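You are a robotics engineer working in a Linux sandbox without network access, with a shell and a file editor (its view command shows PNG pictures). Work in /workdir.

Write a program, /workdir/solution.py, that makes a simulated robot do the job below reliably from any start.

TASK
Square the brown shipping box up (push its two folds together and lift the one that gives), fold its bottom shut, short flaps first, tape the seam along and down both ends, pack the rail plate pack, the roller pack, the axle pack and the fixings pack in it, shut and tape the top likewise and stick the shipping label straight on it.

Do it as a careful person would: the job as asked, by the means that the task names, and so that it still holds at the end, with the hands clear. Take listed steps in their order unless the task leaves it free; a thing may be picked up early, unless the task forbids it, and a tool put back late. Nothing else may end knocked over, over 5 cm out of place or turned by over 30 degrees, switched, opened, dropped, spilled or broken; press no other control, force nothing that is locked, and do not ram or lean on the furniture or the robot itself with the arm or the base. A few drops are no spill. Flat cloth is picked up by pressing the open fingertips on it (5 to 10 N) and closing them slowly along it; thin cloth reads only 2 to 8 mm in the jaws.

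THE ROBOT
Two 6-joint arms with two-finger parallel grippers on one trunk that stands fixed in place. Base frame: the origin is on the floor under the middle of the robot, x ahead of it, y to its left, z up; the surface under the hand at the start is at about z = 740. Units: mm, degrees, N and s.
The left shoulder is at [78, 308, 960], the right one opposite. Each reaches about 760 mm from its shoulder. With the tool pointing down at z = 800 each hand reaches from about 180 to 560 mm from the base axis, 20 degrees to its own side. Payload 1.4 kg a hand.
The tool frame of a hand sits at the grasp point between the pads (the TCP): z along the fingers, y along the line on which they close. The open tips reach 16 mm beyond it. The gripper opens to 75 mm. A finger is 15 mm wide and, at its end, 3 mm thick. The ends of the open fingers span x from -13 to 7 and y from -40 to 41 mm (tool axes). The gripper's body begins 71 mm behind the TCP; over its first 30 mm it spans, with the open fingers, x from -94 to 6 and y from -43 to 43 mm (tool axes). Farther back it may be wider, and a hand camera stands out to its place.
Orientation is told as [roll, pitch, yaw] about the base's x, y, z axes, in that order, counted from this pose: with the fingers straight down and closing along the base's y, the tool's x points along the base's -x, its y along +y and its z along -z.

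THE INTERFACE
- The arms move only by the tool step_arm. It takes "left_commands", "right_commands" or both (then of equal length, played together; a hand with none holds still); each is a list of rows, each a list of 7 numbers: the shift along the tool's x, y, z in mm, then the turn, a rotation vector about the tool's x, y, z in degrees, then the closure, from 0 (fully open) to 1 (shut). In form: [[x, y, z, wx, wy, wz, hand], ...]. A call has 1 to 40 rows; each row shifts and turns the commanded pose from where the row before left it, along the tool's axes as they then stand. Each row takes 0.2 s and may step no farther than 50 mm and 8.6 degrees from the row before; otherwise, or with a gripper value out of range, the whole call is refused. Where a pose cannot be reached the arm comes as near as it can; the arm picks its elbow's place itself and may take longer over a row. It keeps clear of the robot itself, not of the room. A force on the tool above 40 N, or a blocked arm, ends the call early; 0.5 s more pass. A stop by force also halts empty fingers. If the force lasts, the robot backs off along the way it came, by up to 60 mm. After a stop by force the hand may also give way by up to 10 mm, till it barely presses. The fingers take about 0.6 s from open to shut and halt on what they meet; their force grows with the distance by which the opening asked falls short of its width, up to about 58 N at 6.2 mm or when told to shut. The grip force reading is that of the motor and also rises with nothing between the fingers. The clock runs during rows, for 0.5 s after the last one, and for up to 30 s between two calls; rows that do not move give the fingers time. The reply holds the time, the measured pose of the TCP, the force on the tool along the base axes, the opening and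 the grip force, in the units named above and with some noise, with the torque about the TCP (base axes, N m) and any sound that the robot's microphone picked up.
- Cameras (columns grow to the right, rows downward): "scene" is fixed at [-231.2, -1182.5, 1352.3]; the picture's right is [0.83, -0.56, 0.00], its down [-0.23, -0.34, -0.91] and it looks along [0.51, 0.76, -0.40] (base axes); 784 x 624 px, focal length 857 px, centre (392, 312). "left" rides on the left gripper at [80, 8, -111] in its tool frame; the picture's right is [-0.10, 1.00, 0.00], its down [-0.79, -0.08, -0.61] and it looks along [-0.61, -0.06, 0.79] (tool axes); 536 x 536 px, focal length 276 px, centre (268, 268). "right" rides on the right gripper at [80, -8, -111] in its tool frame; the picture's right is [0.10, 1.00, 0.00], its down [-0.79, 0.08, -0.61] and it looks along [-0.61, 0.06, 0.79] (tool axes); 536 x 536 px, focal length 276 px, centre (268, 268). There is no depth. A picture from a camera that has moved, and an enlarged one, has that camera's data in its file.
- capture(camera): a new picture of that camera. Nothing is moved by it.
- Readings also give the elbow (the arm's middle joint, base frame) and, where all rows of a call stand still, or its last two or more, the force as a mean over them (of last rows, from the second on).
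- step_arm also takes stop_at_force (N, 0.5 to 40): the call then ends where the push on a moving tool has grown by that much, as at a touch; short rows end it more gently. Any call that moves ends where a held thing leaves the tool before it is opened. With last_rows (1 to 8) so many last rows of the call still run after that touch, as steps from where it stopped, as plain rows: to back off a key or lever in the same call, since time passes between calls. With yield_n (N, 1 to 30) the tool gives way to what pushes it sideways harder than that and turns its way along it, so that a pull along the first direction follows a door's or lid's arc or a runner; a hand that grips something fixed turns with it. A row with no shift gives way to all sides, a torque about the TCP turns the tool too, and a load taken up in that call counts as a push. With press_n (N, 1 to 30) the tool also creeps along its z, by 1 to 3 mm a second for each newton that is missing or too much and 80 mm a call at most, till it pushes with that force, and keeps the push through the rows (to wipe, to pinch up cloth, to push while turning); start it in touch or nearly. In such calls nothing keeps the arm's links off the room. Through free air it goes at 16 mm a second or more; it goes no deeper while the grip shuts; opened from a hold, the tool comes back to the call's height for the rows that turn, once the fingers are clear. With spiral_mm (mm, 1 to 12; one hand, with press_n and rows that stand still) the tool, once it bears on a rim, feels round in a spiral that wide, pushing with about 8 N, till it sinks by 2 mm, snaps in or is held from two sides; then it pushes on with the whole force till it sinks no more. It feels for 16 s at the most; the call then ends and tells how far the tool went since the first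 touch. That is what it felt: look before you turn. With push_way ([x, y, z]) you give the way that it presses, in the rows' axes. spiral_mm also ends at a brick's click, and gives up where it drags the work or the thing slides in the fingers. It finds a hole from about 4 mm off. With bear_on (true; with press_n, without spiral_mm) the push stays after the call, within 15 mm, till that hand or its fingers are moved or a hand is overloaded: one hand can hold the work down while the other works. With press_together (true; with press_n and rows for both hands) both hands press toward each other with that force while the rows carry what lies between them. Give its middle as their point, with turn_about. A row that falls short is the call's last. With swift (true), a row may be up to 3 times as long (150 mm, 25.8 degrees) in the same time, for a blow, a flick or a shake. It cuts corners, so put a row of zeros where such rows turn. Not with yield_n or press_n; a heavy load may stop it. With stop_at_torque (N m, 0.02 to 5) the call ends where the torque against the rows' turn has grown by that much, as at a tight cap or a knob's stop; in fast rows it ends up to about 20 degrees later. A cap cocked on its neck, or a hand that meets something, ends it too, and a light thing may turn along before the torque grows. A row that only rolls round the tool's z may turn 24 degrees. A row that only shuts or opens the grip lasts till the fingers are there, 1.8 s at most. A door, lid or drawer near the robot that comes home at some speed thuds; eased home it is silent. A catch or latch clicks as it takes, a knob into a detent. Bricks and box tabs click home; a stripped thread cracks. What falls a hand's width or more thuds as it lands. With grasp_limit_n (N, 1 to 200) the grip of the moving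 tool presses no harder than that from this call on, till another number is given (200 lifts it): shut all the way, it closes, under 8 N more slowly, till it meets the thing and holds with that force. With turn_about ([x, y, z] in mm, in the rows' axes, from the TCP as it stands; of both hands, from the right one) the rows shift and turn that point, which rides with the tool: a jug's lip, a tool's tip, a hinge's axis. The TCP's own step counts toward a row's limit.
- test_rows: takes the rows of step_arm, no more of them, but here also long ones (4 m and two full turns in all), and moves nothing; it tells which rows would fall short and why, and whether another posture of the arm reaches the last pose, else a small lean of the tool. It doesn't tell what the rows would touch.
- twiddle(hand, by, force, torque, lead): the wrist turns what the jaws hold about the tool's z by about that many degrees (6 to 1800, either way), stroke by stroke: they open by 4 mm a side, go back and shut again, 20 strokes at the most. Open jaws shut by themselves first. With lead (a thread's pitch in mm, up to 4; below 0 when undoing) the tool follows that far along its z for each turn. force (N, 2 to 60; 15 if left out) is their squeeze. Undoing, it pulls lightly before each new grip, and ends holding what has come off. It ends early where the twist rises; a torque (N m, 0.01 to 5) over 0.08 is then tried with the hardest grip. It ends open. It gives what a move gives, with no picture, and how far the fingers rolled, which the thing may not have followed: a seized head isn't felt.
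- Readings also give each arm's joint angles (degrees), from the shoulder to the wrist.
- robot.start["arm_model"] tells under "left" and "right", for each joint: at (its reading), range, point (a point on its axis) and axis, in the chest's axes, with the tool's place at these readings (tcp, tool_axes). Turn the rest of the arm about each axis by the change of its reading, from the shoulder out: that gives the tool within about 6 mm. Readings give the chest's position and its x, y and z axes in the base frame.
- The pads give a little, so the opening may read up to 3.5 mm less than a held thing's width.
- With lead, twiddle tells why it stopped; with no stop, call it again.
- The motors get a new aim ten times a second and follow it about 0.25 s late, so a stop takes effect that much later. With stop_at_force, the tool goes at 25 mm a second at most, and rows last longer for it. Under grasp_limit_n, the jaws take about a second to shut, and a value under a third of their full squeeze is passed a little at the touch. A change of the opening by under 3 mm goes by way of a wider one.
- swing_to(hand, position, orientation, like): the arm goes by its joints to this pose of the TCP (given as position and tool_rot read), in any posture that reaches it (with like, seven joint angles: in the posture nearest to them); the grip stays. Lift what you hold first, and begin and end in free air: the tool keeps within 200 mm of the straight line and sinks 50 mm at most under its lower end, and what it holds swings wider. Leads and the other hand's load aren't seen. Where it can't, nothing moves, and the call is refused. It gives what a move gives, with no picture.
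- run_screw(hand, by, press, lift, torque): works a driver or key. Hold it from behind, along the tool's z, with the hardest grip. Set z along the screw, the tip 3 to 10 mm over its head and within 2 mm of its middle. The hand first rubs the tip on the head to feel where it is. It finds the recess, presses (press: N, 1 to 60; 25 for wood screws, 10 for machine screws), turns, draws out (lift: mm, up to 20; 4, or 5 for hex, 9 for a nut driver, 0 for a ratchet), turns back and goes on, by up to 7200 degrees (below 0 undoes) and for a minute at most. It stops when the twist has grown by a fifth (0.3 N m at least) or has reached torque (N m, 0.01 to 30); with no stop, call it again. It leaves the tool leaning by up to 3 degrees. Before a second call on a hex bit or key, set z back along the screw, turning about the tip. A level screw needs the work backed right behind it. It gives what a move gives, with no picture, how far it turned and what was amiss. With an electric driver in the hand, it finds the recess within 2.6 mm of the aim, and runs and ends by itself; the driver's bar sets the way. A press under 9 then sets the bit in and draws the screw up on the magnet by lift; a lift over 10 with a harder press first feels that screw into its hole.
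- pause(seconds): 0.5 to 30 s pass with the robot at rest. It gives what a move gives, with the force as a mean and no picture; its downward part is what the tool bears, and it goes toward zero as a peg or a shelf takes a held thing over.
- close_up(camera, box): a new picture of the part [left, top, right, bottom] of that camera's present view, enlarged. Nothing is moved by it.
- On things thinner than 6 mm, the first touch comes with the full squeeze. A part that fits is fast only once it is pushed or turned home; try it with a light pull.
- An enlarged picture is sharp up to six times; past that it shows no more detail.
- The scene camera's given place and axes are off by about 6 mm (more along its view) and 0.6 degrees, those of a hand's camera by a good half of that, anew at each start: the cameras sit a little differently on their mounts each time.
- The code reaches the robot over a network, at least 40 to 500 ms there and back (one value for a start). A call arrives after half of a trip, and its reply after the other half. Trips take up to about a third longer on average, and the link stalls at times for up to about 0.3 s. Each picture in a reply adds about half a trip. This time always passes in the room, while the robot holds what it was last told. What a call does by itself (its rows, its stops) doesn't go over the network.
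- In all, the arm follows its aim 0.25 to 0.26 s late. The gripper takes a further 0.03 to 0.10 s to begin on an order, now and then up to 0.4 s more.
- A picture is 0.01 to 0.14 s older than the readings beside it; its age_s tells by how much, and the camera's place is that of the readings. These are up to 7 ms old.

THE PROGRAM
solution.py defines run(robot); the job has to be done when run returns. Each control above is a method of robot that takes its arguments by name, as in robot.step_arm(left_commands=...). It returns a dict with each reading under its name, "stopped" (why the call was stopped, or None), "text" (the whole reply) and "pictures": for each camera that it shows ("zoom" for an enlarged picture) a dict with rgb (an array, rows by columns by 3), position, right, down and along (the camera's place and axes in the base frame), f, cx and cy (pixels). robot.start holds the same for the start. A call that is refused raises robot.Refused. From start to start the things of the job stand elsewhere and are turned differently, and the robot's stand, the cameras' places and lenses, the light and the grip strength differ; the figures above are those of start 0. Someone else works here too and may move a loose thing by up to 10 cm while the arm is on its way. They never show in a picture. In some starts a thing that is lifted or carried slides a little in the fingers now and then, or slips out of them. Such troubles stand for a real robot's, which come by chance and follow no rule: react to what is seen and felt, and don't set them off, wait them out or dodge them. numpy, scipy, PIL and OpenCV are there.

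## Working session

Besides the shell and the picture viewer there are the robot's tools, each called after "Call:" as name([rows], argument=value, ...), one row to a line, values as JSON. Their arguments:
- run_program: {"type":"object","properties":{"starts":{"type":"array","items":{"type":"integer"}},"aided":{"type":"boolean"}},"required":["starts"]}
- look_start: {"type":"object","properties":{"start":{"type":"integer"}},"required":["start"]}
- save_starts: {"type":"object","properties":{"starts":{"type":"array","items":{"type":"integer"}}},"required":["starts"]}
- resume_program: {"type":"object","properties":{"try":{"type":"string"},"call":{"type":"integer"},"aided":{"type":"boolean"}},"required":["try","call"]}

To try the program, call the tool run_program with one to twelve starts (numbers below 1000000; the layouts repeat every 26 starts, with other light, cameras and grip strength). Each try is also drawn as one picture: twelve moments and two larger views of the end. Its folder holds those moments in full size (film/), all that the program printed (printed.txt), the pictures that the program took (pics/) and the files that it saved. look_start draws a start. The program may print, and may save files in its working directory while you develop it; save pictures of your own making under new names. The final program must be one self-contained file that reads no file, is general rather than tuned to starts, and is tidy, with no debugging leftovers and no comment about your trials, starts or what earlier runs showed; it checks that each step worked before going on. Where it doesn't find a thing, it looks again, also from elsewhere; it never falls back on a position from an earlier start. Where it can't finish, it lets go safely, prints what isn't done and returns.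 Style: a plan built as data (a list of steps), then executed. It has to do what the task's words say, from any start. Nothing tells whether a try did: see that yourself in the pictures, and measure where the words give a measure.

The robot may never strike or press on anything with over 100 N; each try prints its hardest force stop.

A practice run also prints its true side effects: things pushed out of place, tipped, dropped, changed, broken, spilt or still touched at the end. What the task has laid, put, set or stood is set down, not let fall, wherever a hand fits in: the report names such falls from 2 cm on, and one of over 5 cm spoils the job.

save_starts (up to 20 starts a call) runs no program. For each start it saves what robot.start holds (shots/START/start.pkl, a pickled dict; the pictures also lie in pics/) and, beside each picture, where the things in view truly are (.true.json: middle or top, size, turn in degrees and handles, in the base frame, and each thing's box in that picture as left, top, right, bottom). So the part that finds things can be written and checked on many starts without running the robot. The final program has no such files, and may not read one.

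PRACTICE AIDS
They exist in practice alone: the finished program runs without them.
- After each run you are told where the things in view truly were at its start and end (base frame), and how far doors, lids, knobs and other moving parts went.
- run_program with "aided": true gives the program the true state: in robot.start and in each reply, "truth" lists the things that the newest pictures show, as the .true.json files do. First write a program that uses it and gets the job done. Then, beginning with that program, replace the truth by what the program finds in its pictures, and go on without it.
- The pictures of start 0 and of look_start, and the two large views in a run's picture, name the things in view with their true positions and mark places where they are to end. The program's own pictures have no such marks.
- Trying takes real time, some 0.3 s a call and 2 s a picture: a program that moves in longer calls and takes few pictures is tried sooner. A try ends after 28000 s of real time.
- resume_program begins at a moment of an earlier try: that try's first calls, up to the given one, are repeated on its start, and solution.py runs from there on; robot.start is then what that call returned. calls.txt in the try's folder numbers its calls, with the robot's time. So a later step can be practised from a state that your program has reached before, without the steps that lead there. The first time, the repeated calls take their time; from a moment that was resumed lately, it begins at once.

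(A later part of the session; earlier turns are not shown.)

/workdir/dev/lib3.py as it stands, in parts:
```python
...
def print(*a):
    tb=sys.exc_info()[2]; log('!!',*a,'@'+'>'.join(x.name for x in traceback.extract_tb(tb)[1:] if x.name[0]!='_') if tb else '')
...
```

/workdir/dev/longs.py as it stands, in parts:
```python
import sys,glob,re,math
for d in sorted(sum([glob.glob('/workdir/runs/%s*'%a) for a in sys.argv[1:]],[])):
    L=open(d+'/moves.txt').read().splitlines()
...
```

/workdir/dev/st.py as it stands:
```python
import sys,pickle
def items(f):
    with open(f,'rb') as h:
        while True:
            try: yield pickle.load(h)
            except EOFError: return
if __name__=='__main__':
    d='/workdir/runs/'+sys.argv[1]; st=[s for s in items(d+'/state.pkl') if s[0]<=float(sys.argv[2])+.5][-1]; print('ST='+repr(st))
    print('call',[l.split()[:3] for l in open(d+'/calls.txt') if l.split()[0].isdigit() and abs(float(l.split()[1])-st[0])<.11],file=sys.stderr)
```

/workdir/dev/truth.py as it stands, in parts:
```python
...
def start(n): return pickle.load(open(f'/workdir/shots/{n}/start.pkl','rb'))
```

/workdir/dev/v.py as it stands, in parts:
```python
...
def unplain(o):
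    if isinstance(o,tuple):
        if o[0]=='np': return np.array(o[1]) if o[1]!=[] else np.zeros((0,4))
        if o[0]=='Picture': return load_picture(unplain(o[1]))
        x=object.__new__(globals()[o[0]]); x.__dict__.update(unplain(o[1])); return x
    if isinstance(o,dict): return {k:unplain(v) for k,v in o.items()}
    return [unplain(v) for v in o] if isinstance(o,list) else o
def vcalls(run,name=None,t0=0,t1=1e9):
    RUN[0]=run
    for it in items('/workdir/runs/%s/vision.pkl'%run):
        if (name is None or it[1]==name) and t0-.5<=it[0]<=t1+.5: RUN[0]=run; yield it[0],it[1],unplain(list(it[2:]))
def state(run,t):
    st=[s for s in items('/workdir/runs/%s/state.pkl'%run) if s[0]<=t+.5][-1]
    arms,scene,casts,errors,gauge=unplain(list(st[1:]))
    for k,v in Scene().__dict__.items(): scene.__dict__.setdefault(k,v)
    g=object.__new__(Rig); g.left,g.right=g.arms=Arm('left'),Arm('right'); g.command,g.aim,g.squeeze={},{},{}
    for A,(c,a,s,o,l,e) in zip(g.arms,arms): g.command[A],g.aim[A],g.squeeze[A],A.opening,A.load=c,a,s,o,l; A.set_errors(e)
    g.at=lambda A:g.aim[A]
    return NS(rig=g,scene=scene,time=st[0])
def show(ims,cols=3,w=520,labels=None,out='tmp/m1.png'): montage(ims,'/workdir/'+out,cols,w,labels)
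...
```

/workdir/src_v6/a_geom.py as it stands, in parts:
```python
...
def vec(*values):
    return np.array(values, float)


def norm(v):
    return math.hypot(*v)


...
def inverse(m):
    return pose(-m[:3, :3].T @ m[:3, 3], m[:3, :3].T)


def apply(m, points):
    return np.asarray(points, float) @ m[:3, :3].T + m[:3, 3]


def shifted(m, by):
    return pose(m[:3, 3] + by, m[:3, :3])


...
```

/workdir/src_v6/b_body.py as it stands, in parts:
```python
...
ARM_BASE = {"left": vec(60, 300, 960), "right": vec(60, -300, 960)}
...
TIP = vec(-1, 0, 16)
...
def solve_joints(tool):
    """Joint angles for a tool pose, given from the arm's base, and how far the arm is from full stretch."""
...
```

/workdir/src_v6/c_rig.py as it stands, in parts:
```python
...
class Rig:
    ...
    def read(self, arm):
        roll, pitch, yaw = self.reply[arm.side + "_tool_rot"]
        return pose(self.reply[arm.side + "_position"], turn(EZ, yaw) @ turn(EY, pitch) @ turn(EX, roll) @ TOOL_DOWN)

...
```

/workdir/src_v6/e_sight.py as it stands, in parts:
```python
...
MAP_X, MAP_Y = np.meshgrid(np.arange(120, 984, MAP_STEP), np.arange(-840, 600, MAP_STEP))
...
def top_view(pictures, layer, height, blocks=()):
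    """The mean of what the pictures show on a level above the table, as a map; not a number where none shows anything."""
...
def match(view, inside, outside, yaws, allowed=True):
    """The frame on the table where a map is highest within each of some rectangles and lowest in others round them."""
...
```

```bash
cd /workdir && cat dev/mv.sh; cat dev/v.py; grep -v "^[0-9]*   pack" runs/061_start43/log.txt | cut -c1-150 | head -70; grep -c "pack" runs/061_start43/log.txt
```

```text
#!/bin/bash
# dev/mv.sh RUN T0 T1
awk -v a=$2 -v b=$3 '$1>=a && $1<=b' /workdir/runs/$1/moves.txt | cut -c1-${4:-170}
# offline replay of the finders: exec(open('dev/v.py').read()); for t,name,args in vcalls('057_start28','find_gun'): ...
exec(open('/workdir/dev/off.py').read())
import json,os,pickle
from st import items
RUN=[None]
def load_picture(d):
    fs=sorted((f for f in glob.glob('/workdir/runs/%s/pics/*.png'%RUN[0]) if '/000_' not in f),key=lambda f:int(os.path.basename(f).split('_')[0])); f=fs[d['index']]
    data=json.load(open(f[:-3]+'json')); data['rgb']=cv2.imread(f)[...,::-1].copy()
    arm=None
    if d['side']!='scene': arm=Arm(d['side']); arm.set_errors(d['errors'])
    p=Picture(data,d['cast'],arm,np.vstack([ARM_FEET,d['balls']])); p.camera=d['camera']; p.file=f; return p
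def unplain(o):
    if isinstance(o,tuple):
        if o[0]=='np': return np.array(o[1]) if o[1]!=[] else np.zeros((0,4))
        if o[0]=='Picture': return load_picture(unplain(o[1]))
        x=object.__new__(globals()[o[0]]); x.__dict__.update(unplain(o[1])); return x
    if isinstance(o,dict): return {k:unplain(v) for k,v in o.items()}
    return [unplain(v) for v in o] if isinstance(o,list) else o
def vcalls(run,name=None,t0=0,t1=1e9):
    RUN[0]=run
    for it in items('/workdir/runs/%s/vision.pkl'%run):
        if (name is None or it[1]==name) and t0-.5<=it[0]<=t1+.5: RUN[0]=run; yield it[0],it[1],unplain(list(it[2:]))
def state(run,t):
    st=[s for s in items('/workdir/runs/%s/state.pkl'%run) if s[0]<=t+.5][-1]
    arms,scene,casts,errors,gauge=unplain(list(st[1:]))
    for k,v in Scene().__dict__.items(): scene.__dict__.setdefault(k,v)
    g=object.__new__(Rig); g.left,g.right=g.arms=Arm('left'),Arm('right'); g.command,g.aim,g.squeeze={},{},{}
    for A,(c,a,s,o,l,e) in zip(g.arms,arms): g.command[A],g.aim[A],g.squeeze[A],A.opening,A.load=c,a,s,o,l; A.set_errors(e)
    g.at=lambda A:g.aim[A]
    return NS(rig=g,scene=scene,time=st[0])
def show(ims,cols=3,w=520,labels=None,out='tmp/m1.png'): montage(ims,'/workdir/'+out,cols,w,labels)
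I=lambda v: ','.join('%d' % round(x) for x in v)
def call_picture(run,call):
    t=[float(l.split()[1]) for l in open('/workdir/runs/%s/calls.txt'%run) if l.split()[0]==str(call)][0]
    st=[s for s in items('/workdir/runs/%s/state.pkl'%run) if s[0]<=t+.01][-1]; job=state(run,st[0]-.49)
    eyes=object.__new__(Eyes); eyes.rig=job.rig; _,_,eyes.casts,eyes.errors,_=unplain(list(st[1:]))
    k=[int(l.split()[0]) for l in open('/workdir/runs/%s/calls.txt'%run) if 'capture' in l or 'close_up' in l].index(call); f=sorted((f for f in glob.glob('/workdir/runs/%s/pics/*.png'%run) if '/000_' not in f),key=lambda f:int(os.path.basename(f).split('_')[0]))[k]; data=json.load(open(f[:-3]+'json')); data['rgb']=cv2.imread(f)[...,::-1].copy()
    arm=min((None,*job.rig.arms),key=lambda A: norm(vec(*data['position'])-((job.rig.at(A)@MOUNTS[A.side])[:3,3] if A else (-231,-1182,1352))))
    p=eyes.picture(data,arm); p.file=f; return job,p
1 == survey (1)
84 calibrated q0.92/5.5 3,-2 2,1,-1,7 -3,0,4,-9
84   board 852,-188,0 edges 364,496
84   feeder 15 725,44,7 err 2,0,0 q1.00/1.5
84   gun 15 841,-554,17  q0.95/1.6
84 calibrated q0.93/5.5 3,-2 2,1,-1,7 -3,0,4,-9
84 == clear_work_place (250)
132   in_hand  rail -1,0,-1 0,0,0
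164   in_hand  rail -1,0,0 0,0,0
194   in_hand  rail -1,0,-1 0,0,0
225   in_hand  rail -1,0,0 0,0,0
255   in_hand  rail -1,0,0 0,0,0
286   in_hand  rail -1,0,0 0,0,0
316   in_hand  rail -1,0,0 0,0,0
347   in_hand  rail -1,0,0 0,0,0
358 == square_box (572)
377   in_hand  rail -1,0,0 0,0,0
408   in_hand  rail -1,0,0 0,0,0
439   in_hand  rail -1,0,0 0,0,0
469   in_hand  rail -1,0,0 0,0,0
499   in_hand  rail -1,0,0 0,1,0
530   in_hand  rail -1,0,-1 0,1,0
560   in_hand  rail -1,0,-1 0,0,0
591   in_hand  rail -1,0,0 0,0,0
613   box 3 T0 507,-208,-83 s88 0,0,0,0 err 1,2,0 q0.91/1.5 W2 b0/0/0/0 t0/0/?/?
629 !! Trouble: the fold has not risen with the fingers @square_box>raise_to
629 == let_go (872)
638 == look_again (877)
638   box 3 T0 539,-190,-76 s87 0,0,0,0  q0.07/5.8 W? b?/0/0/? t?/?/?/?
638 == see_gun (881)
638   gun 3 844,-554,16  q0.94/2.7
638 == see_pack rail plate (883)
638 == see_pack roller (884)
638 == see_pack axle (886)
638 == see_pack fixings (887)
638 == square_box (889)
667   in_hand  rail -1,0,0 0,0,0
697   in_hand  rail -1,0,0 0,0,0
727 !! Trouble: stopped in row 1 (left hand): the held thing left the tool; the commanded pose is now the measured one @square_box>clear_work_place>se
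727 == let_go (957)
735 == look_again (960)
735   box 3 T0 537,-188,-75 s88 0,0,0,0  q0.96/1.4 W? b?/0/0/? t?/?/?/?
735 == see_gun (964)
735   gun 3 845,-553,16  q0.95/2.7
735 == see_pack rail plate (966)
735 == see_pack roller (967)
735 == see_pack axle (968)
735 == see_pack fixings (970)
735 == square_box (971)
763   in_hand  rail -1,0,0 0,0,0
793   in_hand  rail -1,0,0 0,0,0
824   in_hand  rail -1,0,0 0,0,0
854   in_hand  rail -1,0,0 0,0,0
885   in_hand  rail -1,0,0 0,0,0
915   in_hand  rail -2,0,0 0,0,0
945   in_hand  rail -1,0,0 0,0,0
975   in_hand  rail -1,0,0 0,0,0
997   box 3 T0 537,-190,-75 s88 0,0,0,0 err 1,1,0 q0.89/1.6 W2 b0/0/0/0 t0/0/?/?
1055   box 3 T0 522,-83,-74 s0 0,0,0,0 err 5,1,0 q0.89/2.1 W90 b?/0/0/0 t?/0/0/0
1055 == turn_box 1 (1285)
1072   box 2 T0 521,-84,-74 s-2 0,0,0,0 err 3,0,0 q1.00/4.8 W90 b0/0/0/? t0/0/0/?
1088   box 2 T1 442,-66,-91 s0 0,0,0,0 err 0,-4,-3 q0.08/9.2 W86 b0/0/0/0 t0/0/?/?
1088 == fold_short_flaps (1317)
1101   box 3 T1 445,-58,-89 s2 0,0,0,0 err 3,4,0 q0.88/1.4 W86 b0/0/0/0 t0/0/?/?
1127   box 3 T1 447,-58,-88 s1 90,90,0,0 err 3,0,0 q0.86/1.2 W87 b94/92/-1/-1 t0/0/?/?
1127 == set_box_askew (1358)
1142   box 2 T1 449,-60,-88 s1 90,90,0,0 err 5,-1,0 q0.99/1.9 W87 b94/92/-1/-1 t0/0/?/?
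1155   box 2 T1 458,-143,-54 s1 90,90,0,0 err 5,2,0 q0.95/1.8 W87 b94/92/?/-1 t0/0/?/0
1155 == fold_long_flaps (1385)
1168   box 2 T1 454,-142,-55 s1 90,90,0,0 err 1,3,-1 q0.92/1.4 W87 b94/92/-1/-1 t0/?/?/0
90
```

```bash
cd /workdir && grep "^[0-9]*   pack" runs/061_start43/log.txt | awk '{print $1,$4,$5}' | tr '\n' ';' | cut -c1-2500
```

```text
84 rail 568,82,15;84 roll 504,192,51;84 axle 518,299,128;84 fixi 620,280,107;119 rail 568,81,15;143 rail 533,113,-1;151 rail 533,113,-1;174 rail 534,113,-2;181 rail 534,112,-2;204 rail 534,112,-2;212 rail 535,113,-1;235 rail 533,112,-2;242 rail 533,112,-2;265 rail 536,112,-2;273 rail 536,112,-2;296 rail 534,113,-2;304 rail 534,114,-2;327 rail 533,112,-2;334 rail 534,113,-2;358 rail 534,112,-1;365 rail 534,113,-1;388 rail 534,113,-2;395 rail 533,113,-2;418 rail 534,112,-2;426 rail 534,113,-1;449 rail 533,114,-2;456 rail 533,115,-1;479 rail 534,112,-2;487 rail 534,113,-1;510 rail 533,114,-2;517 rail 533,114,-2;540 rail 536,111,-1;548 rail 535,111,-2;570 rail 533,112,-2;578 rail 533,113,-2;601 rail 534,113,-2;638 rail 535,114,-2;638 roll 505,192,51;638 axle 519,301,-52;638 fixi 622,281,-74;654 rail 534,112,-2;677 rail 464,112,-5;685 rail 465,114,-5;707 rail 464,114,-5;715 rail 464,114,-5;735 rail 464,115,-5;735 roll 506,192,51;735 axle 519,301,-52;735 fixi 622,281,-73;751 rail 462,114,-5;774 rail 464,113,-5;781 rail 464,114,-5;804 rail 464,113,-5;811 rail 464,114,-5;834 rail 465,113,-5;842 rail 466,114,-5;864 rail 464,113,-5;872 rail 465,115,-5;895 rail 462,113,-5;902 rail 462,114,-5;925 rail 464,114,-5;933 rail 464,115,-5;955 rail 464,113,-5;963 rail 464,114,-5;985 rail 464,113,-5;1444 rail 464,113,-5;1444 roll 505,190,51;1444 axle 518,299,-52;1444 fixi 622,278,-73;1585 rail 463,112,-5;1609 rail 463,368,11;1616 rail 462,370,12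;1660 roll 505,194,51;1707 axle 516,297,-52;1749 fixi 619,273,-73;1775 fixi 427,364,8;1780 fixi 425,365,8;
```

```bash
cd /workdir && cat src/g_find.py; grep -h "edges" runs/06*/log.txt
```

```text
# ---------------------------------------------------------------- finding the things

RING = np.array([(cos(angle), sin(angle), 0) for angle in range(0, 360, 15)])
GUN_RED = [vec(-103, 62, 25) + 36.2 * RING, vec(-226, 36, 0) + CUBE * (64, 9.5, 15.5)]  # its hub and its handle
SHADOWS = block(np.eye(4), (0, -1500, TABLE - 8), (1500, 1500, TABLE + 8))  # so near the table the box's outline is not to be trusted


def fit_on_table(pictures, colour, solids, guesses, blocks, reaches=(14, 7, 4, 3), least=0.45):
    """Shifts and turns frames on their level till the solids in them fit the pictures.

    Gives the best, with a liking for upright ones, or None if none fits."""
    best = None
    for guess in (guess for guess in guesses if guess is not None):

        def placed(numbers, frame=guess):
            return pose(frame[:3, 3] + (*numbers[:2], 0), turn(EZ, numbers[2]) @ frame[:3, :3])

        liking = 0.8 + 0.2 * guess[2, 2]
        if least > 0.86 * liking:
            break
        numbers, borne, unsure = fit(pictures, colour, lambda numbers: [apply(placed(numbers), solid) for solid in solids],
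                                     (0, 0, 0), (15, 15, 15), reaches, blocks)
        if borne * liking > least and max(unsure) < 7:
            best, least = placed(numbers), borne * liking
    return best


def find_in_hand(picture, colour, solids, grip):
    """The tool's pose in the frame of what it holds, which may have slid or swung between the pads; None if that is not there."""
    tool = picture.camera @ inverse(MOUNTS[picture.arm.side] @ small_pose(picture.arm.errors[12:]))

    def shape(six):
        return [apply(tool @ small_pose(six) @ inverse(grip), solid) for solid in solids]

    fits = [fit([picture], colour, shape, (0, 0, 0, 0, swing, 0), (8, 1, 4, 1, 10, 1), (16, 8, 4, 3)) for swing in (0, -25, 25)]
    six, borne, _ = max(fits, key=lambda found: found[1] - abs(found[0][4]) / 300)
    return grip @ inverse(small_pose(six)) if borne > 0.45 else None


def find_flat(pictures, blocks, last):
    return fit_on_table(pictures, "card", flat_shape((0, 0, 0)) - TABLE * EZ, (last, spot_flat(pictures)), blocks, least=0.65)


def find_pack(pictures, name, blocks, last, area):
    """Finds a pack that lies flat or on its side."""

    def guesses():
        yield last
        for roll in (0, 90):
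            half = np.abs(turn(EX, roll) @ PACKS[name]) / 2
            view = np.fmin(*(top_view(pictures, lambda picture: picture.filled(name), share * half[2], blocks) for share in (0.3, 1.7)))
            frame = match(view, [(*-half[:2], *half[:2])], [(*-half[:2] - 20, *half[:2] + 20)], range(0, 180, 10), area)
            yield from (frame @ pose(half[2] * EZ, turn(EZ, yaw) @ turn(EX, roll)) for yaw in (0, 35, -35, 70, -70))

    return fit_on_table(pictures, name, [CUBE * PACKS[name] / 2], guesses(), blocks, (20, 12, 6, 4, 3))


def find_gun(pictures, blocks, last, area):
    view = top_view(pictures, lambda picture: picture.mask("gun"), 48, blocks)
    frame = match(view, [(49, -2, 103, 52), (-110, -12, 18, 12)], [(20, -30, 132, 78), (-130, -40, 30, 40)], range(-180, 180, 8), area)
    return fit_on_table(pictures, "gun", GUN_RED, (last, frame @ pose((180, -36, GUN_HEIGHT))), blocks, (20, 12, 6, 4, 3))


def fit_box(pictures, box, blocks):
    """The box, with its skew and half-open flaps, that fits the pictures near a guess, and the share of its outline that they bear out."""
    ajar = [name for name, angle in box.upper.items() if 5 < angle < 85]

    def state(numbers):
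        return Box(flat_pose(*numbers[:2], TABLE, numbers[2]), box.turns, {**box.upper, **dict(zip(ajar, numbers[4:]))}, box.lower, numbers[3])

    guess = vec(*place_of(box.frame), box.skew, *(box.upper[name] for name in ajar))
    spread = (30, 30, 10, 1 if box.turns else 8, *(10 if box.upper[name] > 15 else 2 for name in ajar))
    numbers, borne, unsure = fit(pictures, "card", lambda numbers: corners(state(numbers).blocks()), guess, spread, (50, 32, 20, 10, 5, 3), [*blocks, SHADOWS])
    doubt = unsure ** 2 / (unsure ** 2 + 16 + (numbers - guess) ** 2 / 4)
    return state(numbers + doubt * (guess - numbers)), borne * (max(unsure[:3]) < 10)


def find_box(pictures, guesses, blocks):
    """Tries some guesses, the likeliest first, where they are and then wherever the pictures show most card."""

    def tried(guess, frame):
        box, borne = fit_box(pictures, guess.moved(frame), blocks)
        return borne - 0.15 * strayed(guess.frame, box.frame, 30, 10) - 0.04 * (guess is not guesses[0]), box

    def spot(guess):
        half = np.abs(apply(inverse(guess.frame), np.vstack(corners(guess.blocks())))).max(axis=0)[:2]
        view = np.minimum(*(top_view(pictures, lambda picture: picture.mask("card"), share * guess.height, blocks) for share in (0.2, 1.8)))
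        return match(view, [(*-half, *half)], [(*-half - 30, *half + 30)], place_of(guess.frame)[2] + np.arange(-40, 41, 8))

    flats, others = [guess for guess in guesses if guess.skew > 85], [guess for guess in guesses if guess.skew <= 85]
    found = [(0.53, None)] + [tried(guess, guess.frame) for guess in others]
    if max(merit for merit, _ in found) < 0.65:
        base = find_flat(pictures, blocks, flats[0].base) if flats else None
        if base is not None:
            return tube(base, 0)
        found += [tried(guess, spot(guess)) for guess in others]
    return max(found, key=lambda pair: pair[0])[1]


def brightness(picture):
    return np.log(picture.hsv[..., 2] + 10)


def find_feeder(pictures, area):
    """Finds the white label on the dark feeder."""
    frame = match(top_view(pictures, brightness, LABEL_HEIGHT), [(*-LABEL / 2, *LABEL / 2)], [(-30, -58, 82, 58)], range(-72, 73, 6), area)
    return fit_on_table(pictures, "white", [CUBE[::2] * (*LABEL / 2, 0) + LABEL_HEIGHT * EZ], [frame], (), (8, 5, 3, 3))


def bare_table(picture):
    """Where a picture has the table's cool grey."""
    smooth = cv2.GaussianBlur(picture.rgb, (0, 0), 1.5)
    tint = (smooth[..., 2] - smooth[..., 0]) / (smooth.mean(axis=2) + 10)
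    return np.float32((tint > 0.025) & (tint < 0.2) & (smooth[..., 1] > 85))


def find_board(table, flat):
    """Finds the foot of the instruction board, behind the box."""
    behind = (MAP_X > flat[0, 3] + 140) & (np.abs(MAP_Y - apply(flat, HALF_WIDTH * EX)[1]) < 200)
    return match(-table, [(0, -210, 50, 210)], [(-24, -210, 0, 210)], range(-30, 31, 3), behind)


def find_table_edges(table):
    """The table's front and left edge."""
    bare = np.nan_to_num(table) > 0.6
    front = MAP_X[0][np.argmax(bare.mean(axis=0) > 0.25)]
    return front, MAP_Y[::-1, 0][np.argmax(bare[::-1, (MAP_X[0] > front) & (MAP_X[0] < front + 300)].mean(axis=1) > 0.6)]


69   board 536,-152,-3 edges 168,500
63   board 704,-184,0 edges 212,492
66   board 844,-144,0 edges 368,500
70   board 660,-236,-3 edges 260,400
62   board 796,-220,0 edges 304,456
63   board 820,-224,-12 edges 368,500
63   board 704,-396,-6 edges 264,396
62   board 740,-232,0 edges 252,452
84   board 852,-188,0 edges 364,496
67   board 656,-232,0 edges 172,444
77   board 800,-232,0 edges 312,448
73   board 800,-320,0 edges 312,400
67   board 804,-168,0 edges 312,492
67   board 716,-216,-3 edges 268,396
69   board 640,-252,-9 edges 264,444
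66   board 704,-276,0 edges 208,400
68   board 656,-240,-3 edges 260,396
70   board 828,-224,-12 edges 368,492
```

```bash
cd /workdir && cat > tmp/t1.py <<'E'
exec(open('/workdir/dev/v.py').read())
ims=[];lab=[]
for run in ['061_start43','061_start46','061_start47','061_start49','061_start67','061_start44']:
    t,_,a=list(vcalls(run,'calibrate'))[-1]; pics=a[0]
    im=np.nan_to_num(np.dstack([top_view(pics,lambda p,c=c:p.rgb[...,c].astype(np.float32),0) for c in range(3)])).astype(np.uint8)
    sc=state(run,t+10).scene
    im[(np.abs(MAP_X-sc.front_edge)<3)|(np.abs(MAP_Y-sc.left_edge)<3)]=(255,0,0); im[np.abs(MAP_Y-400)<2]=(0,255,0)
    ims.append(im); lab.append(run)
show(ims,3,520,lab)
E
python3 tmp/t1.py; sed -n 70,100p src/e_sight.py
```

```text
            cv2.fillConvexPoly(mask, cv2.convexHull(patch), 1)
        return mask.astype(np.float32)


def sample(image, pixels):
    grid = np.clip(pixels, -9, 9999).astype(np.float32).reshape(len(pixels), -1, 2)
    return cv2.remap(image, grid, None, cv2.INTER_LINEAR, borderMode=cv2.BORDER_REPLICATE).reshape(pixels.shape[:-1] + image.shape[2:])


def top_view(pictures, layer, height, blocks=()):
    """The mean of what the pictures show on a level above the table, as a map; not a number where none shows anything."""
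    points = np.dstack([MAP_X, MAP_Y, np.full(MAP_X.shape, TABLE + height)])
    sparse, total, count = points[1::3, 1::3], 0.0, 0.0
    for picture in pictures:
        seen = np.kron(picture.sees(sparse.reshape(-1, 3), blocks).reshape(sparse.shape[:2]), np.ones((3, 3)))
        rays = points - picture.camera[:3, 3]
        weight = seen * np.maximum(-rays[..., 2], 0) ** 2 / np.sum(rays ** 2, axis=2)
        total, count = total + weight * sample(layer(picture), picture.project(points)[0]), count + weight
    return total / np.where(count > 0.01, count, np.nan)


def match(view, inside, outside, yaws, allowed=True):
    """The frame on the table where a map is highest within each of some rectangles and lowest in others round them."""
    half = int(np.max(np.abs(outside)) * 1.42 / MAP_STEP) + 1
    x, y = np.meshgrid(*[np.arange(-half, half + 1) * MAP_STEP] * 2)
    layers, best = np.dstack([np.nan_to_num(view), np.isfinite(view)]).astype(np.float32), (-1.0, np.eye(4))

    def mean(area):
        total, seen = cv2.split(cv2.filter2D(layers, -1, np.float32(area / area.sum()), borderType=cv2.BORDER_CONSTANT))
        return total / np.where(seen > 0.4, seen, np.nan), seen
Traceback (most recent call last):
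  File "/workdir/tmp/t1.py", line 7, in <module>
    im[(np.abs(MAP_X-sc.front_edge)<3)|(np.abs(MAP_Y-sc.left_edge)<3)]=(255,0,0); im[np.abs(MAP_Y-400)<2]=(0,255,0)
               ~~~~~^~~~~~~~~~~~~~
TypeError: unsupported operand type(s) for -: 'float' and 'NoneType'
```

```bash
cd /workdir && sed -i 's/state(run,t+10)/state(run,t+50)/' tmp/t1.py && python3 tmp/t1.py; grep -n "MAP_" src/e_sight.py | head -3
```

```text
8:MAP_STEP = 4.0
9:MAP_X, MAP_Y = np.meshgrid(np.arange(120, 984, MAP_STEP), np.arange(-840, 600, MAP_STEP))
81:    points = np.dstack([MAP_X, MAP_Y, np.full(MAP_X.shape, TABLE + height)])
```

View /workdir/tmp/m1.png

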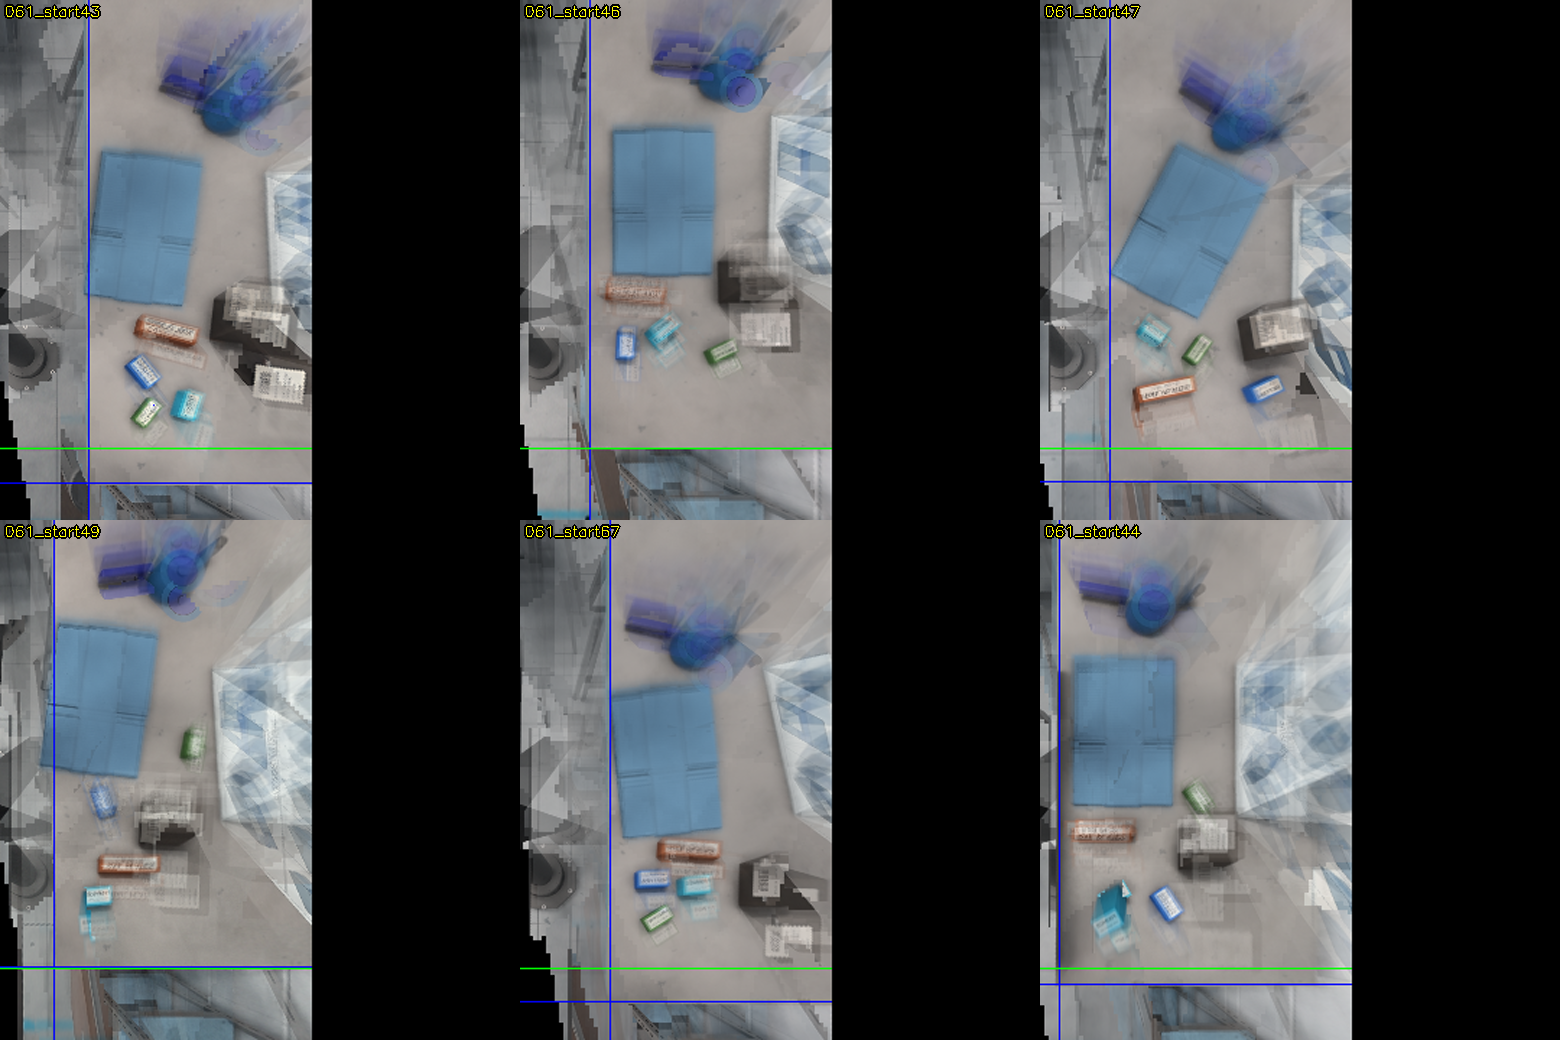

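```bash
cd /workdir && dev/mv.sh 061_start43 605 632; echo; dev/mv.sh 061_start43 990 1056;  echo; dev/mv.sh 061_start47 165 256 140
```

```text
610 travel L -227,-31,50 F-1,0,1 | b0/?/0/0 506,-209,747,-83
613 travel R 223,-32,64 F-1,-1,0 | b0/0/0/0 t0/0/?/? 506,-210,747,-83
613   box 3 T0 507,-208,-83 s88 0,0,0,0 err 1,2,0 q0.91/1.5 W2 b0/0/0/0 t0/0/?/?
619 square_bo L -128,-30,9 F0,-1,0 R 300,-31,3 F2,3,-1 
622 squeeze L -126,-34,7 F-17,-1,8 R 273,-24,26 F18,4,0 | 510,-197,760,-83
625 squeeze L -129,-34,6 F-5,0,4 R 257,-23,123 F8,0,2 | 509,-187,808,-83
629 squeeze L -131,-33,5 F-6,-1,6 R 211,18,209 F19,3,11 | 527,-158,850,-76
629 !! Trouble: the fold has not risen with the fingers @square_box>raise_to
629 == let_go (872)
632 let_go L -216,-32,6 F0,1,-1 R 131,17,213 F1,-1,0 | t0/?/?/0 536,-191,747,-76

994 travel L -230,-30,52 F1,-1,0 | b0/?/0/0 t0/?/0/0
997 travel R 223,-33,64 F-3,-6,0 | b0/0/0/0 t0/0/?/? 536,-191,747,-76
997   box 3 T0 537,-190,-75 s88 0,0,0,0 err 1,1,0 q0.89/1.6 W2 b0/0/0/0 t0/0/?/?
1003 square_bo L -128,-31,8 F-2,-1,1 R 301,-31,1 F2,3,1 
1006 squeeze L -124,-33,8 F-15,0,8 R 274,-27,27 F16,1,0 | W11 537,-180,760,-76
1010 squeeze L -127,-33,6 F-4,0,5 R 231,-25,120 F3,0,0 | W46 532,-157,806,-75
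1013 squeeze L -128,-33,6 F-4,-1,6 R 96,-25,153 F1,3,0 | W98 516,-90,828,-74
1017 squeeze L -128,-33,6 F-4,-1,6 R 112,-26,155 F0,-2,0 | W97 510,-95,828,-78
1019 squeeze L -128,-33,6 F-3,-1,4 R 127,-26,146 F-1,0,4 | W95 520,-92,828,-73
1021 square_bo R 114,-33,127 F0,0,3 | W104 516,-81,826,-73
1022 square_bo L -163,-31,56 F1,1,-1 R 95,-35,114 F1,-1,2 | W112 513,-67,822,-74
1026 travel L -402,-69,352 F0,-1,-2 | t?/0/0/0 513,-67,822,-73
1029 square_bo R 43,-39,73 F1,-1,1 | W133 502,-30,806,-74
1055 square_bo R 233,-5,188 F-1,-1,0 | W90 b?/0/0/0 517,-84,828,-74
1055   box 3 T0 522,-83,-74 s0 0,0,0,0 err 5,1,0 q0.89/2.1 W90 b?/0/0/0 t?/0/0/0
1055 == turn_box 1 (1285)

168 travel L -226,0,55 F-1,0,0 | W2 b0/?/0/0 t0/?/0/0 r0 521,-201,747,-62
172 travel R 211,-9,48 F0,1,0 | b0/0/0/0 t0/?/0/?
172   box 3 T0 521,-202,-63 s88 0,0,0,0 err 1,-1,0 q0.96/1.4 W2 b0/0/0/0 t0/0/0/?
175 square_bo L -128,-2,7 F-2,1,-1 R 301,0,0 F5,6,-1 
177 squeeze L -122,1,5 F0,1,0 R 294,2,2 F-2,-3,0 | 521,-201,747,-63
177 !! Trouble: stopped in row 7 (left hand): the force on the tool passed its limit at 40 N (the readings are from after the stop); the com
177 == let_go (434)
178 let_go L -207,1,5 F0,1,0 R 207,0,2 F-1,-2,-1 
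182 travel L -481,58,362 F0,0,0 | t?/?/0/0 521,-200,747,-63
185 travel R 113,-275,354 F0,0,1 | W? b?/0/0/? t?/?/?/?
185 == look_again (442)
185   box 3 T0 522,-200,-63 s87 0,0,0,0  q0.05/3.4 W? b?/0/0/? t?/?/?/?
185 == see_gun (445)
185   gun 3 763,-470,33  q0.97/2.5
185 == see_pack rail plate (447)
185   pack 3 rail 454,239,-12 err 4,0,-1 q0.13/7.0
185 == see_pack roller (448)
185   pack 3 roll 722,238,-24 err 5,0,1 q0.30/5.6
185 == see_pack axle (451)
185   pack 3 axle 377,366,11 err 4,2,0 q0.41/12.3
185 == see_pack fixings (453)
185   pack 3 fixi 461,366,9 err 5,1,0 q0.38/4.4
185 == square_box (457)
198 travel L -230,-1,54 F-1,0,1 | W2 b0/?/0/0 t0/?/0/0 r0 520,-199,747,-63
202 travel R 203,-18,37 F1,1,0 | b0/0/0/? t0/?/0/?
202   box 3 T0 520,-201,-63 s88 0,0,0,0 err 0,-1,0 q0.92/1.7 W2 b0/0/0/? t0/0/0/?
205 square_bo L -128,0,5 F-2,0,0 R 297,-1,0 F4,5,1 | b0/0/0/0 t0/?/?/?
209 squeeze L -125,0,6 F-14,2,7 R 273,-3,25 F15,-1,0 | W11 516,-191,760,-64
212 squeeze L -128,0,4 F-7,-1,7 R 227,6,121 F2,-3,1 | W48 t0/?/0/? 508,-166,808,-62
214 squeeze L -128,0,4 F-5,0,6 R 92,7,153 F3,2,1 | W100 t0/?/?/0 476,-103,830,-62
218 squeeze L -128,0,4 F-4,-1,6 R 112,4,158 F0,-2,1 | W96 b0/0/?/0 t0/?/0/0 473,-111,830,-65
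219 squeeze L -128,0,4 F-4,0,6 R 128,2,150 F0,-1,6 | W93 b0/0/0/0 t0/?/?/1 478,-113,830,-64
220 square_bo R 111,-6,120 F0,0,3 | W107 469,-97,828,-63
222 square_bo L -161,1,54 F1,1,-1 R 89,-6,111 F0,0,2 | W113 t0/?/0/? 462,-87,822,-63
225 travel L -397,55,361 F0,0,-2 | W114 t?/?/0/1 461,-86,821,-63
228 square_bo R 37,-12,74 F0,1,2 | W132 441,-50,806,-62
252 square_bo R 214,-10,156 F1,4,2 | W88 b?/0/0/0 469,-102,829,-62
252 !! text right hand out of reach, approached as far as the arm can: row 17 (row 17: joint 4 at its end (1 is at the shoulder); short by 7
252 !! Trouble: a pose was out of reach @square_box>move
252 == let_go (543)
254 let_go L -397,55,362 F0,0,-1 R 211,-10,156 F0,0,0 
255 travel L -401,58,363 F2,0,1 
```

```bash
cd /workdir && cat > tmp/t2.py <<'E'
exec(open('/workdir/dev/v.py').read())
st=pickle.load(open(sorted(glob.glob('/workdir/shots/*/start.pkl'))[0],'rb'))
print([j['range'] for j in st['arm_model']['left']['joints']] if 'joints' in st['arm_model']['left'] else st['arm_model']['left'])
for run,ts,k in (('061_start47',(228,252),1),('061_start67',(813,815,817),0)):
    for t in ts:
        j=state(run,t); A=j.rig.arms[k]; print(run,j.time,solve_joints(shifted(j.rig.command[A],-ARM_BASE[A.side])))
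E
python3 tmp/t2.py; grep -n "25[12]\.[0-9] " runs/061_start47/calls.txt | cut -c1-300; dev/mv.sh 061_start67 790 862 130
```

```text
{'at': [-24.49, 5.77, 0.0, 92.35, 81.56, 90.69, -24.43], 'range': [[-148.0, 173.0], [-88.0, 118.0], [0.0, 0.0], [2.0, 175.0], [-88.0, 88.0], [2.0, 178.0], [-118.0, 118.0]], 'point': [[60.0, 300.0, -40.9], [78.2, 308.3, 0.0], [78.2, 308.3, 0.0], [102.4, 319.3, 262.7], [330.8, 423.3, 287.5], [367.1, 439.9, 213.7], [331.2, 424.0, 178.2]], 'axis': [[0.0, 0.0, -1.0], [-0.4146, 0.91, 0.0], [0.0, 0.0, 0.0], [-0.4146, 0.91, 0.0], [-0.4146, 0.91, 0.0], [0.91, 0.4146, 0.0057], [-0.0002, -0.0133, 0.9999]], 'slides': [False, False, False, False, False, False, False], 'tcp': [287.2, 425.7, 47.2], 'tool_axes': [[-1.0, -0.0011, -0.0003], [-0.0011, 0.9999, 0.0133], [0.0002, 0.0133, -0.9999]]}
061_start47 227.9 (array([ 23. ,  46.9,  74.4,  61. ,   1.3, -95.6]), 70.67690697726857)
061_start47 252.4 (array([   2. ,   57.8,   33.4,   87.8,    1.4, -110.2]), 7.574006378326601)
061_start67 813.1 (array([-32.3,  44.4,  69.2,  22.9, -17.5, -37. ]), 59.20749396626792)
061_start67 814.4 (array([-32.3,  44.4,  69.2,  22.9, -17.5, -37. ]), 59.21153189312133)
061_start67 817.2 (array([-7.8,  6.9, 66.6, 87.5, -2.4,  1.7]), 53.85756747726555)
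110:110 252.4 s step_arm
800 travel R -19,-123,90 F1,0,1 | t83/83/0/0
803 travel L -21,125,172 F-6,-4,-1 
803   box 1 T3 448,-139,-63 s0 90,90,0,0 err 1,4,0 q0.91/1.8 W87 b?/89/90/90 t83/83/0/0
805 push_long L -20,99,164 F3,3,0 R -15,-96,89 F0,0,0 
807 push_long L -22,85,164 F1,5,1 R -14,-93,90 F-1,-2,0 | W88 t83/83/0/3 447,-143,792,-63
808 push_long L -21,80,163 F2,6,1 R -14,-96,90 F0,-3,0 | t83/83/0/6 447,-144,792,-63
809 push_long L -21,77,163 F1,7,1 R -14,-96,90 F0,-4,2 | t83/83/0/8
810 push_long L -20,74,162 F-1,8,3 R -14,-96,90 F0,-6,0 | t83/83/0/9
811 push_long L -20,71,161 F1,9,3 R -13,-96,91 F-1,-8,0 | t84/83/0/11
813 push_long L -15,86,166 F1,1,0 R -15,-102,84 F1,1,0 | t83/83/0/4 447,-145,792,-63
813 !! Trouble: stopped in row 3 (left hand): the arm was blocked (hand on something outside); the commanded pose is now the measu
813 == let_go (1158)
814 let_go L -15,85,166 F1,1,1 R -14,-99,87 F0,0,0 | t83/83/0/5
817 travel L -383,101,357 F1,1,1 | t83/83/0/1
817 !! text left hand out of reach, approached as far as the arm can: row 11 (row 11: joint 4 at its end (1 is at the shoulder); s
817 !! Trouble: a pose was out of reach @let_go>hands_clear>travel>move
817 == let_go (1161)
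818 let_go L -383,101,357 F0,1,2 R -14,-99,87 F0,1,0 
820 travel L -399,88,357 F-2,-2,-2 
826 travel R 203,-242,361 F0,0,0 | b?/?/?/?
826 == look_again (1168)
826   box 3 T3 449,-143,-63 s-1 90,90,0,0 err 1,2,0 q0.45/2.1 W88 b?/?/?/? t83/83/0/1
826 == see_gun (1172)
826   gun 3 594,-435,41 err 1,1,1 q0.98/2.3
826 == fold_long_flaps (1174)
826   choose left 27 48,-6,-25,43,11,-17
826   choose right 20 -35,46,90
826   choose right 30 10,28,-74,24,35,21
838 travel R -15,-118,94 F0,1,0 | b?/89/?/?
841 travel L -27,123,167 F-2,-1,0 
841   box 1 T3 448,-146,-62 s-2 90,90,0,0 err 1,-1,1 q0.98/1.5 W88 b?/89/?/? t83/83/0/1
843 push_long L -27,98,160 F2,1,-1 R -21,-92,91 F1,-1,0 
845 push_long L -29,84,159 F1,5,1 R -21,-91,91 F0,-4,0 | t83/83/0/8
846 push_long L -29,81,160 F0,6,2 R -21,-92,91 F0,-5,0 | t83/83/0/9
847 push_long L -29,79,159 F1,7,1 R -21,-91,91 F0,-5,0 | t83/83/0/11
848 push_long L -29,76,158 F-1,8,3 R -21,-92,91 F0,-8,0 | t83/83/0/12
849 push_long L -29,74,158 F0,10,4 R -21,-92,91 F0,-9,0 | t83/83/0/13
851 push_long L -29,71,157 F0,11,4 R -21,-92,92 F0,-10,1 | W89 t83/83/0/15
852 push_long L -28,63,155 F1,10,5 R -21,-92,92 F0,-11,0 | t84/83/0/23 448,-145,792,-63
853 push_long L -27,62,151 F-2,11,5 R -21,-92,92 F0,-11,1 | t85/83/0/25
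854 push_long L -26,61,150 F1,10,6 R -21,-92,92 F-1,-13,2 | t85/83/0/26
855 push_long L -26,60,149 F0,10,5 R -21,-92,92 F0,-12,2 | t85/83/0/28
856 push_long L -27,30,140 F0,4,6 R -21,-90,94 F0,-8,0 | t88/87/0/60 450,-144,792,-62
858 push_long L -41,3,103 F-2,-3,4 R -18,-84,101 F0,0,-1 | t92/84/0/31 484,-130,792,-58
860 push_long L -45,-6,192 F-1,-1,-2 R -20,-98,94 F0,-1,0 | t86/84/0/31
860 !! Trouble: the far flap does not fold @fold_long_flaps>push_long_flap
860 == let_go (1216)
861 let_go L -49,-7,185 F2,2,0 R -19,-97,96 F-1,0,-1 
```

```bash
cd /workdir && grep -n "lies\|== fold_short\|== put_in\|!!" runs/061_start44/log.txt | cut -c1-120 | head -30; dev/mv.sh 061_start44 1005 1060 150; grep -h "choose left" runs/061_start{44,45,50,51,64,67}/moves.txt | awk '{n=split($5,a,","); if(n==5 && a[1]<=18) print $4,$5}' | tr '\n' ';'
```

```text
27:268 == fold_short_flaps (525)
39:409 !! sound travel heard: thud
40:409 !! Trouble: stopped in row 7 (right hand): the held thing left the tool; the commanded pose is now the measured o
73:582 !! Trouble: the tape does not run along the whole seam and down both ends @tape_seam
115:830 == put_in_box rail plate (1186)
123:866   lies rail -7,-6,-1 q1.00/0.7
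125:880   lies rail -2,-3,-1 q1.00/1.4
126:880 == put_in_box roller (1242)
134:913   lies roll -7,-2,-1 q0.95/1.1
136:928   lies roll -1,-1,0 q0.95/1.2
137:928 == put_in_box axle (1301)
143:959   lies axle -1,-6,1 q0.82/1.4
144:959 == put_in_box fixings (1343)
150:997   lies fixi -8,-4,-1 q0.97/1.3
152:1010   lies fixi -7,-13,2 q0.87/1.4
154:1023   lies fixi -4,-5,0 q1.00/1.3
155:1037 == fold_short_flaps (1441)
163:1126 !! Trouble: the far flap does not fold @fold_long_flaps>push_long_flap
172:1177 !! Trouble: the far flap does not fold @fold_long_flaps>push_long_flap
180:1228 !! Trouble: the far flap does not fold @fold_long_flaps>push_long_flap
188:1279 !! Trouble: the far flap does not fold @fold_long_flaps>push_long_flap
196:1330 !! Trouble: the far flap does not fold @fold_long_flaps>push_long_flap
204:1381 !! Trouble: the far flap does not fold @fold_long_flaps>push_long_flap
210:1394 !! Not done: fold the top's long flaps; tape the top; stick the label on; see that the label is straight; put t
1005 release_p L 6,18,48 F0,0,2 
1006 release_p L 6,18,48 F-1,-1,3 
1008 jaws L 7,15,41 F1,1,2 
1010 leave_in_ L 6,4,215 F0,0,-1 | b?/?/90/90 t1/1/0/0 r270
1010   box 1 T3 330,-23,-93 s-2 0,0,0,0 err 0,-1,0 q1.00/1.4 W87 b?/?/90/90 t1/1/0/0
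1010   lies fixi -7,-13,2 q0.87/1.4
1014 centre_in L 2,16,42 F1,0,6 | b89/89/90/90 t?/?/0/0
1016 grip L 2,14,41 F1,1,6 
1016 release_p L -1,17,42 F2,1,-1 
1018 settle L 4,25,48 F0,-1,-3 
1019 release_p L 8,27,44 F0,0,-2 
1020 release_p L 7,26,42 F1,1,0 
1021 jaws L 6,27,42 F0,-1,0 
1023 leave_in_ L 5,3,217 F-1,-1,-1 | b?/?/90/90 t1/1/0/0 r270
1023   box 1 T3 330,-23,-93 s-2 0,0,0,0 err 0,0,0 q1.00/1.3 W87 b?/?/90/90 t1/1/0/0
1023   lies fixi -4,-5,0 q1.00/1.3
1027 centre_in L 3,23,37 F1,1,1 | b89/89/90/90 t?/?/0/0
1029 grip L 2,20,36 F-1,-1,1 
1030 release_p L -7,17,37 F2,1,-2 
1032 settle L 3,25,52 F1,0,-2 
1032 release_p L 8,29,49 F0,0,-1 
1033 release_p L 6,25,46 F1,0,-1 
1035 jaws L 5,26,46 F0,0,0 
1037 leave_in_ L 0,3,214 F4,3,1 | b?/?/90/90 t1/1/0/0 r270
1037 == fold_short_flaps (1441)
1037   choose left 24 51,29,3,86,-6
1040 travel L -172,-4,155 F0,1,0 | b89/?/90/90
1040   choose right 24 48,30,5,88,4
1044 travel R 161,7,160 F-1,-1,0 | b89/89/?/?
1044   box 3 T3 329,-22,-94 s-2 0,0,0,0 err -1,0,-1 q0.93/1.4 W87 b89/89/90/90 t1/1/0/0
1046 bend L -98,-3,145 F-3,0,4 R 89,3,147 F5,-2,1 | b89/89/90/90 t?/36/0/0
1049 bend L -57,17,71 F5,0,10 R 68,0,54 F-2,-1,2 | t?/137/0/0
1050 bend L -58,20,71 F6,0,12 R 69,0,53 F-4,0,4 
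3 8,11,9,-6,2;4 9,16,9,-3,3;1 9,12,1,-2,3;1 8,11,2,2,2;11 6,16,-5,-7,-1;11 6,16,-5,-12,-7;16 4,16,10,-10,3;16 4,16,10,-8,5;5 8,16,10,-1,5;4 9,15,10,-3,3;2 6,8,2,-2,4;3 9,16,0,-2,2;11 6,16,-5,-8,3;11 6,16,-5,-9,2;16 4,16,10,-7,9;16 3,16,10,-6,9;5 8,13,10,-10,-1;5 8,13,10,-5,12;3 9,16,1,-5,7;3 9,16,1,-5,7;11 6,16,-5,-7,5;11 6,16,-5,-7,5;16 4,16,10,-7,12;16 4,16,10,-6,11;16 4,16,10,-8,9;5 7,12,10,-9,0;4 7,11,10,-10,1;3 9,16,0,-2,3;2 9,16,1,-5,7;11 6,16,-5,-6,2;11 6,16,-5,-9,0;16 4,16,10,-5,8;16 4,16,10,-5,8;4 8,14,10,-2,4;4 8,13,9,1,3;2 10,15,-1,-7,1;1 10,14,-2,-11,0;11 6,16,-5,-12,-7;11 6,16,-5,-12,-7;16 4,16,10,-2,10;16 4,16,10,-9,3;3 10,16,10,-3,7;2 10,16,10,-2,6;4 8,14,-1,-4,9;4 8,15,-1,2,8;11 5,15,-5,-4,13;11 5,16,-5,-13,10;16 2,13,10,-11,13;16 2,13,10,-11,11;
```

```bash
cd /workdir && cat > dev/track.py <<'E'
# tracking error of the fingertips after travels, between stops: python3 dev/track.py 061
exec(open('/workdir/dev/v.py').read())
import re
for d in sorted(glob.glob('/workdir/runs/%s*'%sys.argv[1])):
    run=d.split('/')[-1]; sts=list(items(d+'/state.pkl')); lines=[l for l in open(d+'/moves.txt')]
    k=0; E={'L':[],'R':[]}; out=[]
    def flush(t):
        out.append('<%s '%t+' '.join('%s%.0f/%.0f(%d)'%(s,np.median(e),max(e),len(e)) for s,e in E.items() if e)); [e.clear() for e in E.values()]
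    for l in lines:
        m=re.match(r'(\d+) (\w+) ([LR]) (-?\d+),(-?\d+),(-?\d+) F',l)
        if m:
            st=sts[k]; k+=1
            if m.group(2)=='travel':
                arms,scene=unplain(list(st[1:3])); c,a,s,o,ld,e=arms['LR'.index(m.group(3))]
                if ld.name is None and scene.box is not None: E[m.group(3)].append(norm(apply(inverse(scene.box.frame)@a,TIP)-vec(*map(int,m.groups()[3:]))))
        elif 'Trouble: stopped' in l or 'Trouble: a pose' in l: flush(l.split()[0])
    flush('end'); print(run,*out)
E
python3 dev/track.py 06
```

```text
060_start30 <end L2/4(27) R2/4(24)
060_start36 <end L3/8(47) R3/8(41)
060_start37 <418 L3/6(10) R3/7(10) <end L3/3(6) R2/3(6)
060_start38 <113 L2/2(1) <end L2/5(18) R2/4(13)
060_start40 <743 L2/5(21) R2/5(19) <764 L11/12(2) R15/20(2) <786 L10/11(2) R11/16(2) <807 L11/12(2) R17/18(2) <end L9/9(1) R15/15(1)
060_start41 <end L3/5(21) R3/6(25)
060_start52 <end L3/6(31) R2/8(29)
060_start53 <672 L3/5(22) R2/3(18) <946 L3/6(8) R2/3(8) <1148 L2/8(9) R4/8(8) <1171 L0/0(1) <end L8/11(7) R7/10(6)
061_start43 <727 L4/5(21) R3/3(2) <2110 L4/7(41) R3/7(32) <2112  <2113  <end 
061_start44 <409 L4/6(10) R3/5(9) <end L12/21(40) R3/5(38)
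061_start45 <end L4/9(29) R4/6(28)
061_start46 <118 L4/4(1) <211 L4/4(4) R2/2(1) <215  <end 
061_start47 <177 L4/5(5) R11/21(2) <252 L4/5(3) R23/39(2) <end L4/6(25) R3/39(25)
061_start49 <end L4/4(3) R3/3(1)
061_start50 <end L3/7(30) R3/5(28)
061_start51 <end L3/9(29) R3/6(25)
061_start64 <end L3/9(49) R3/7(45)
061_start67 <813 L3/4(23) R2/5(21) <817 L0/0(1) <1015 L5/7(6) R5/10(6) <1015  <1016  <end 
```

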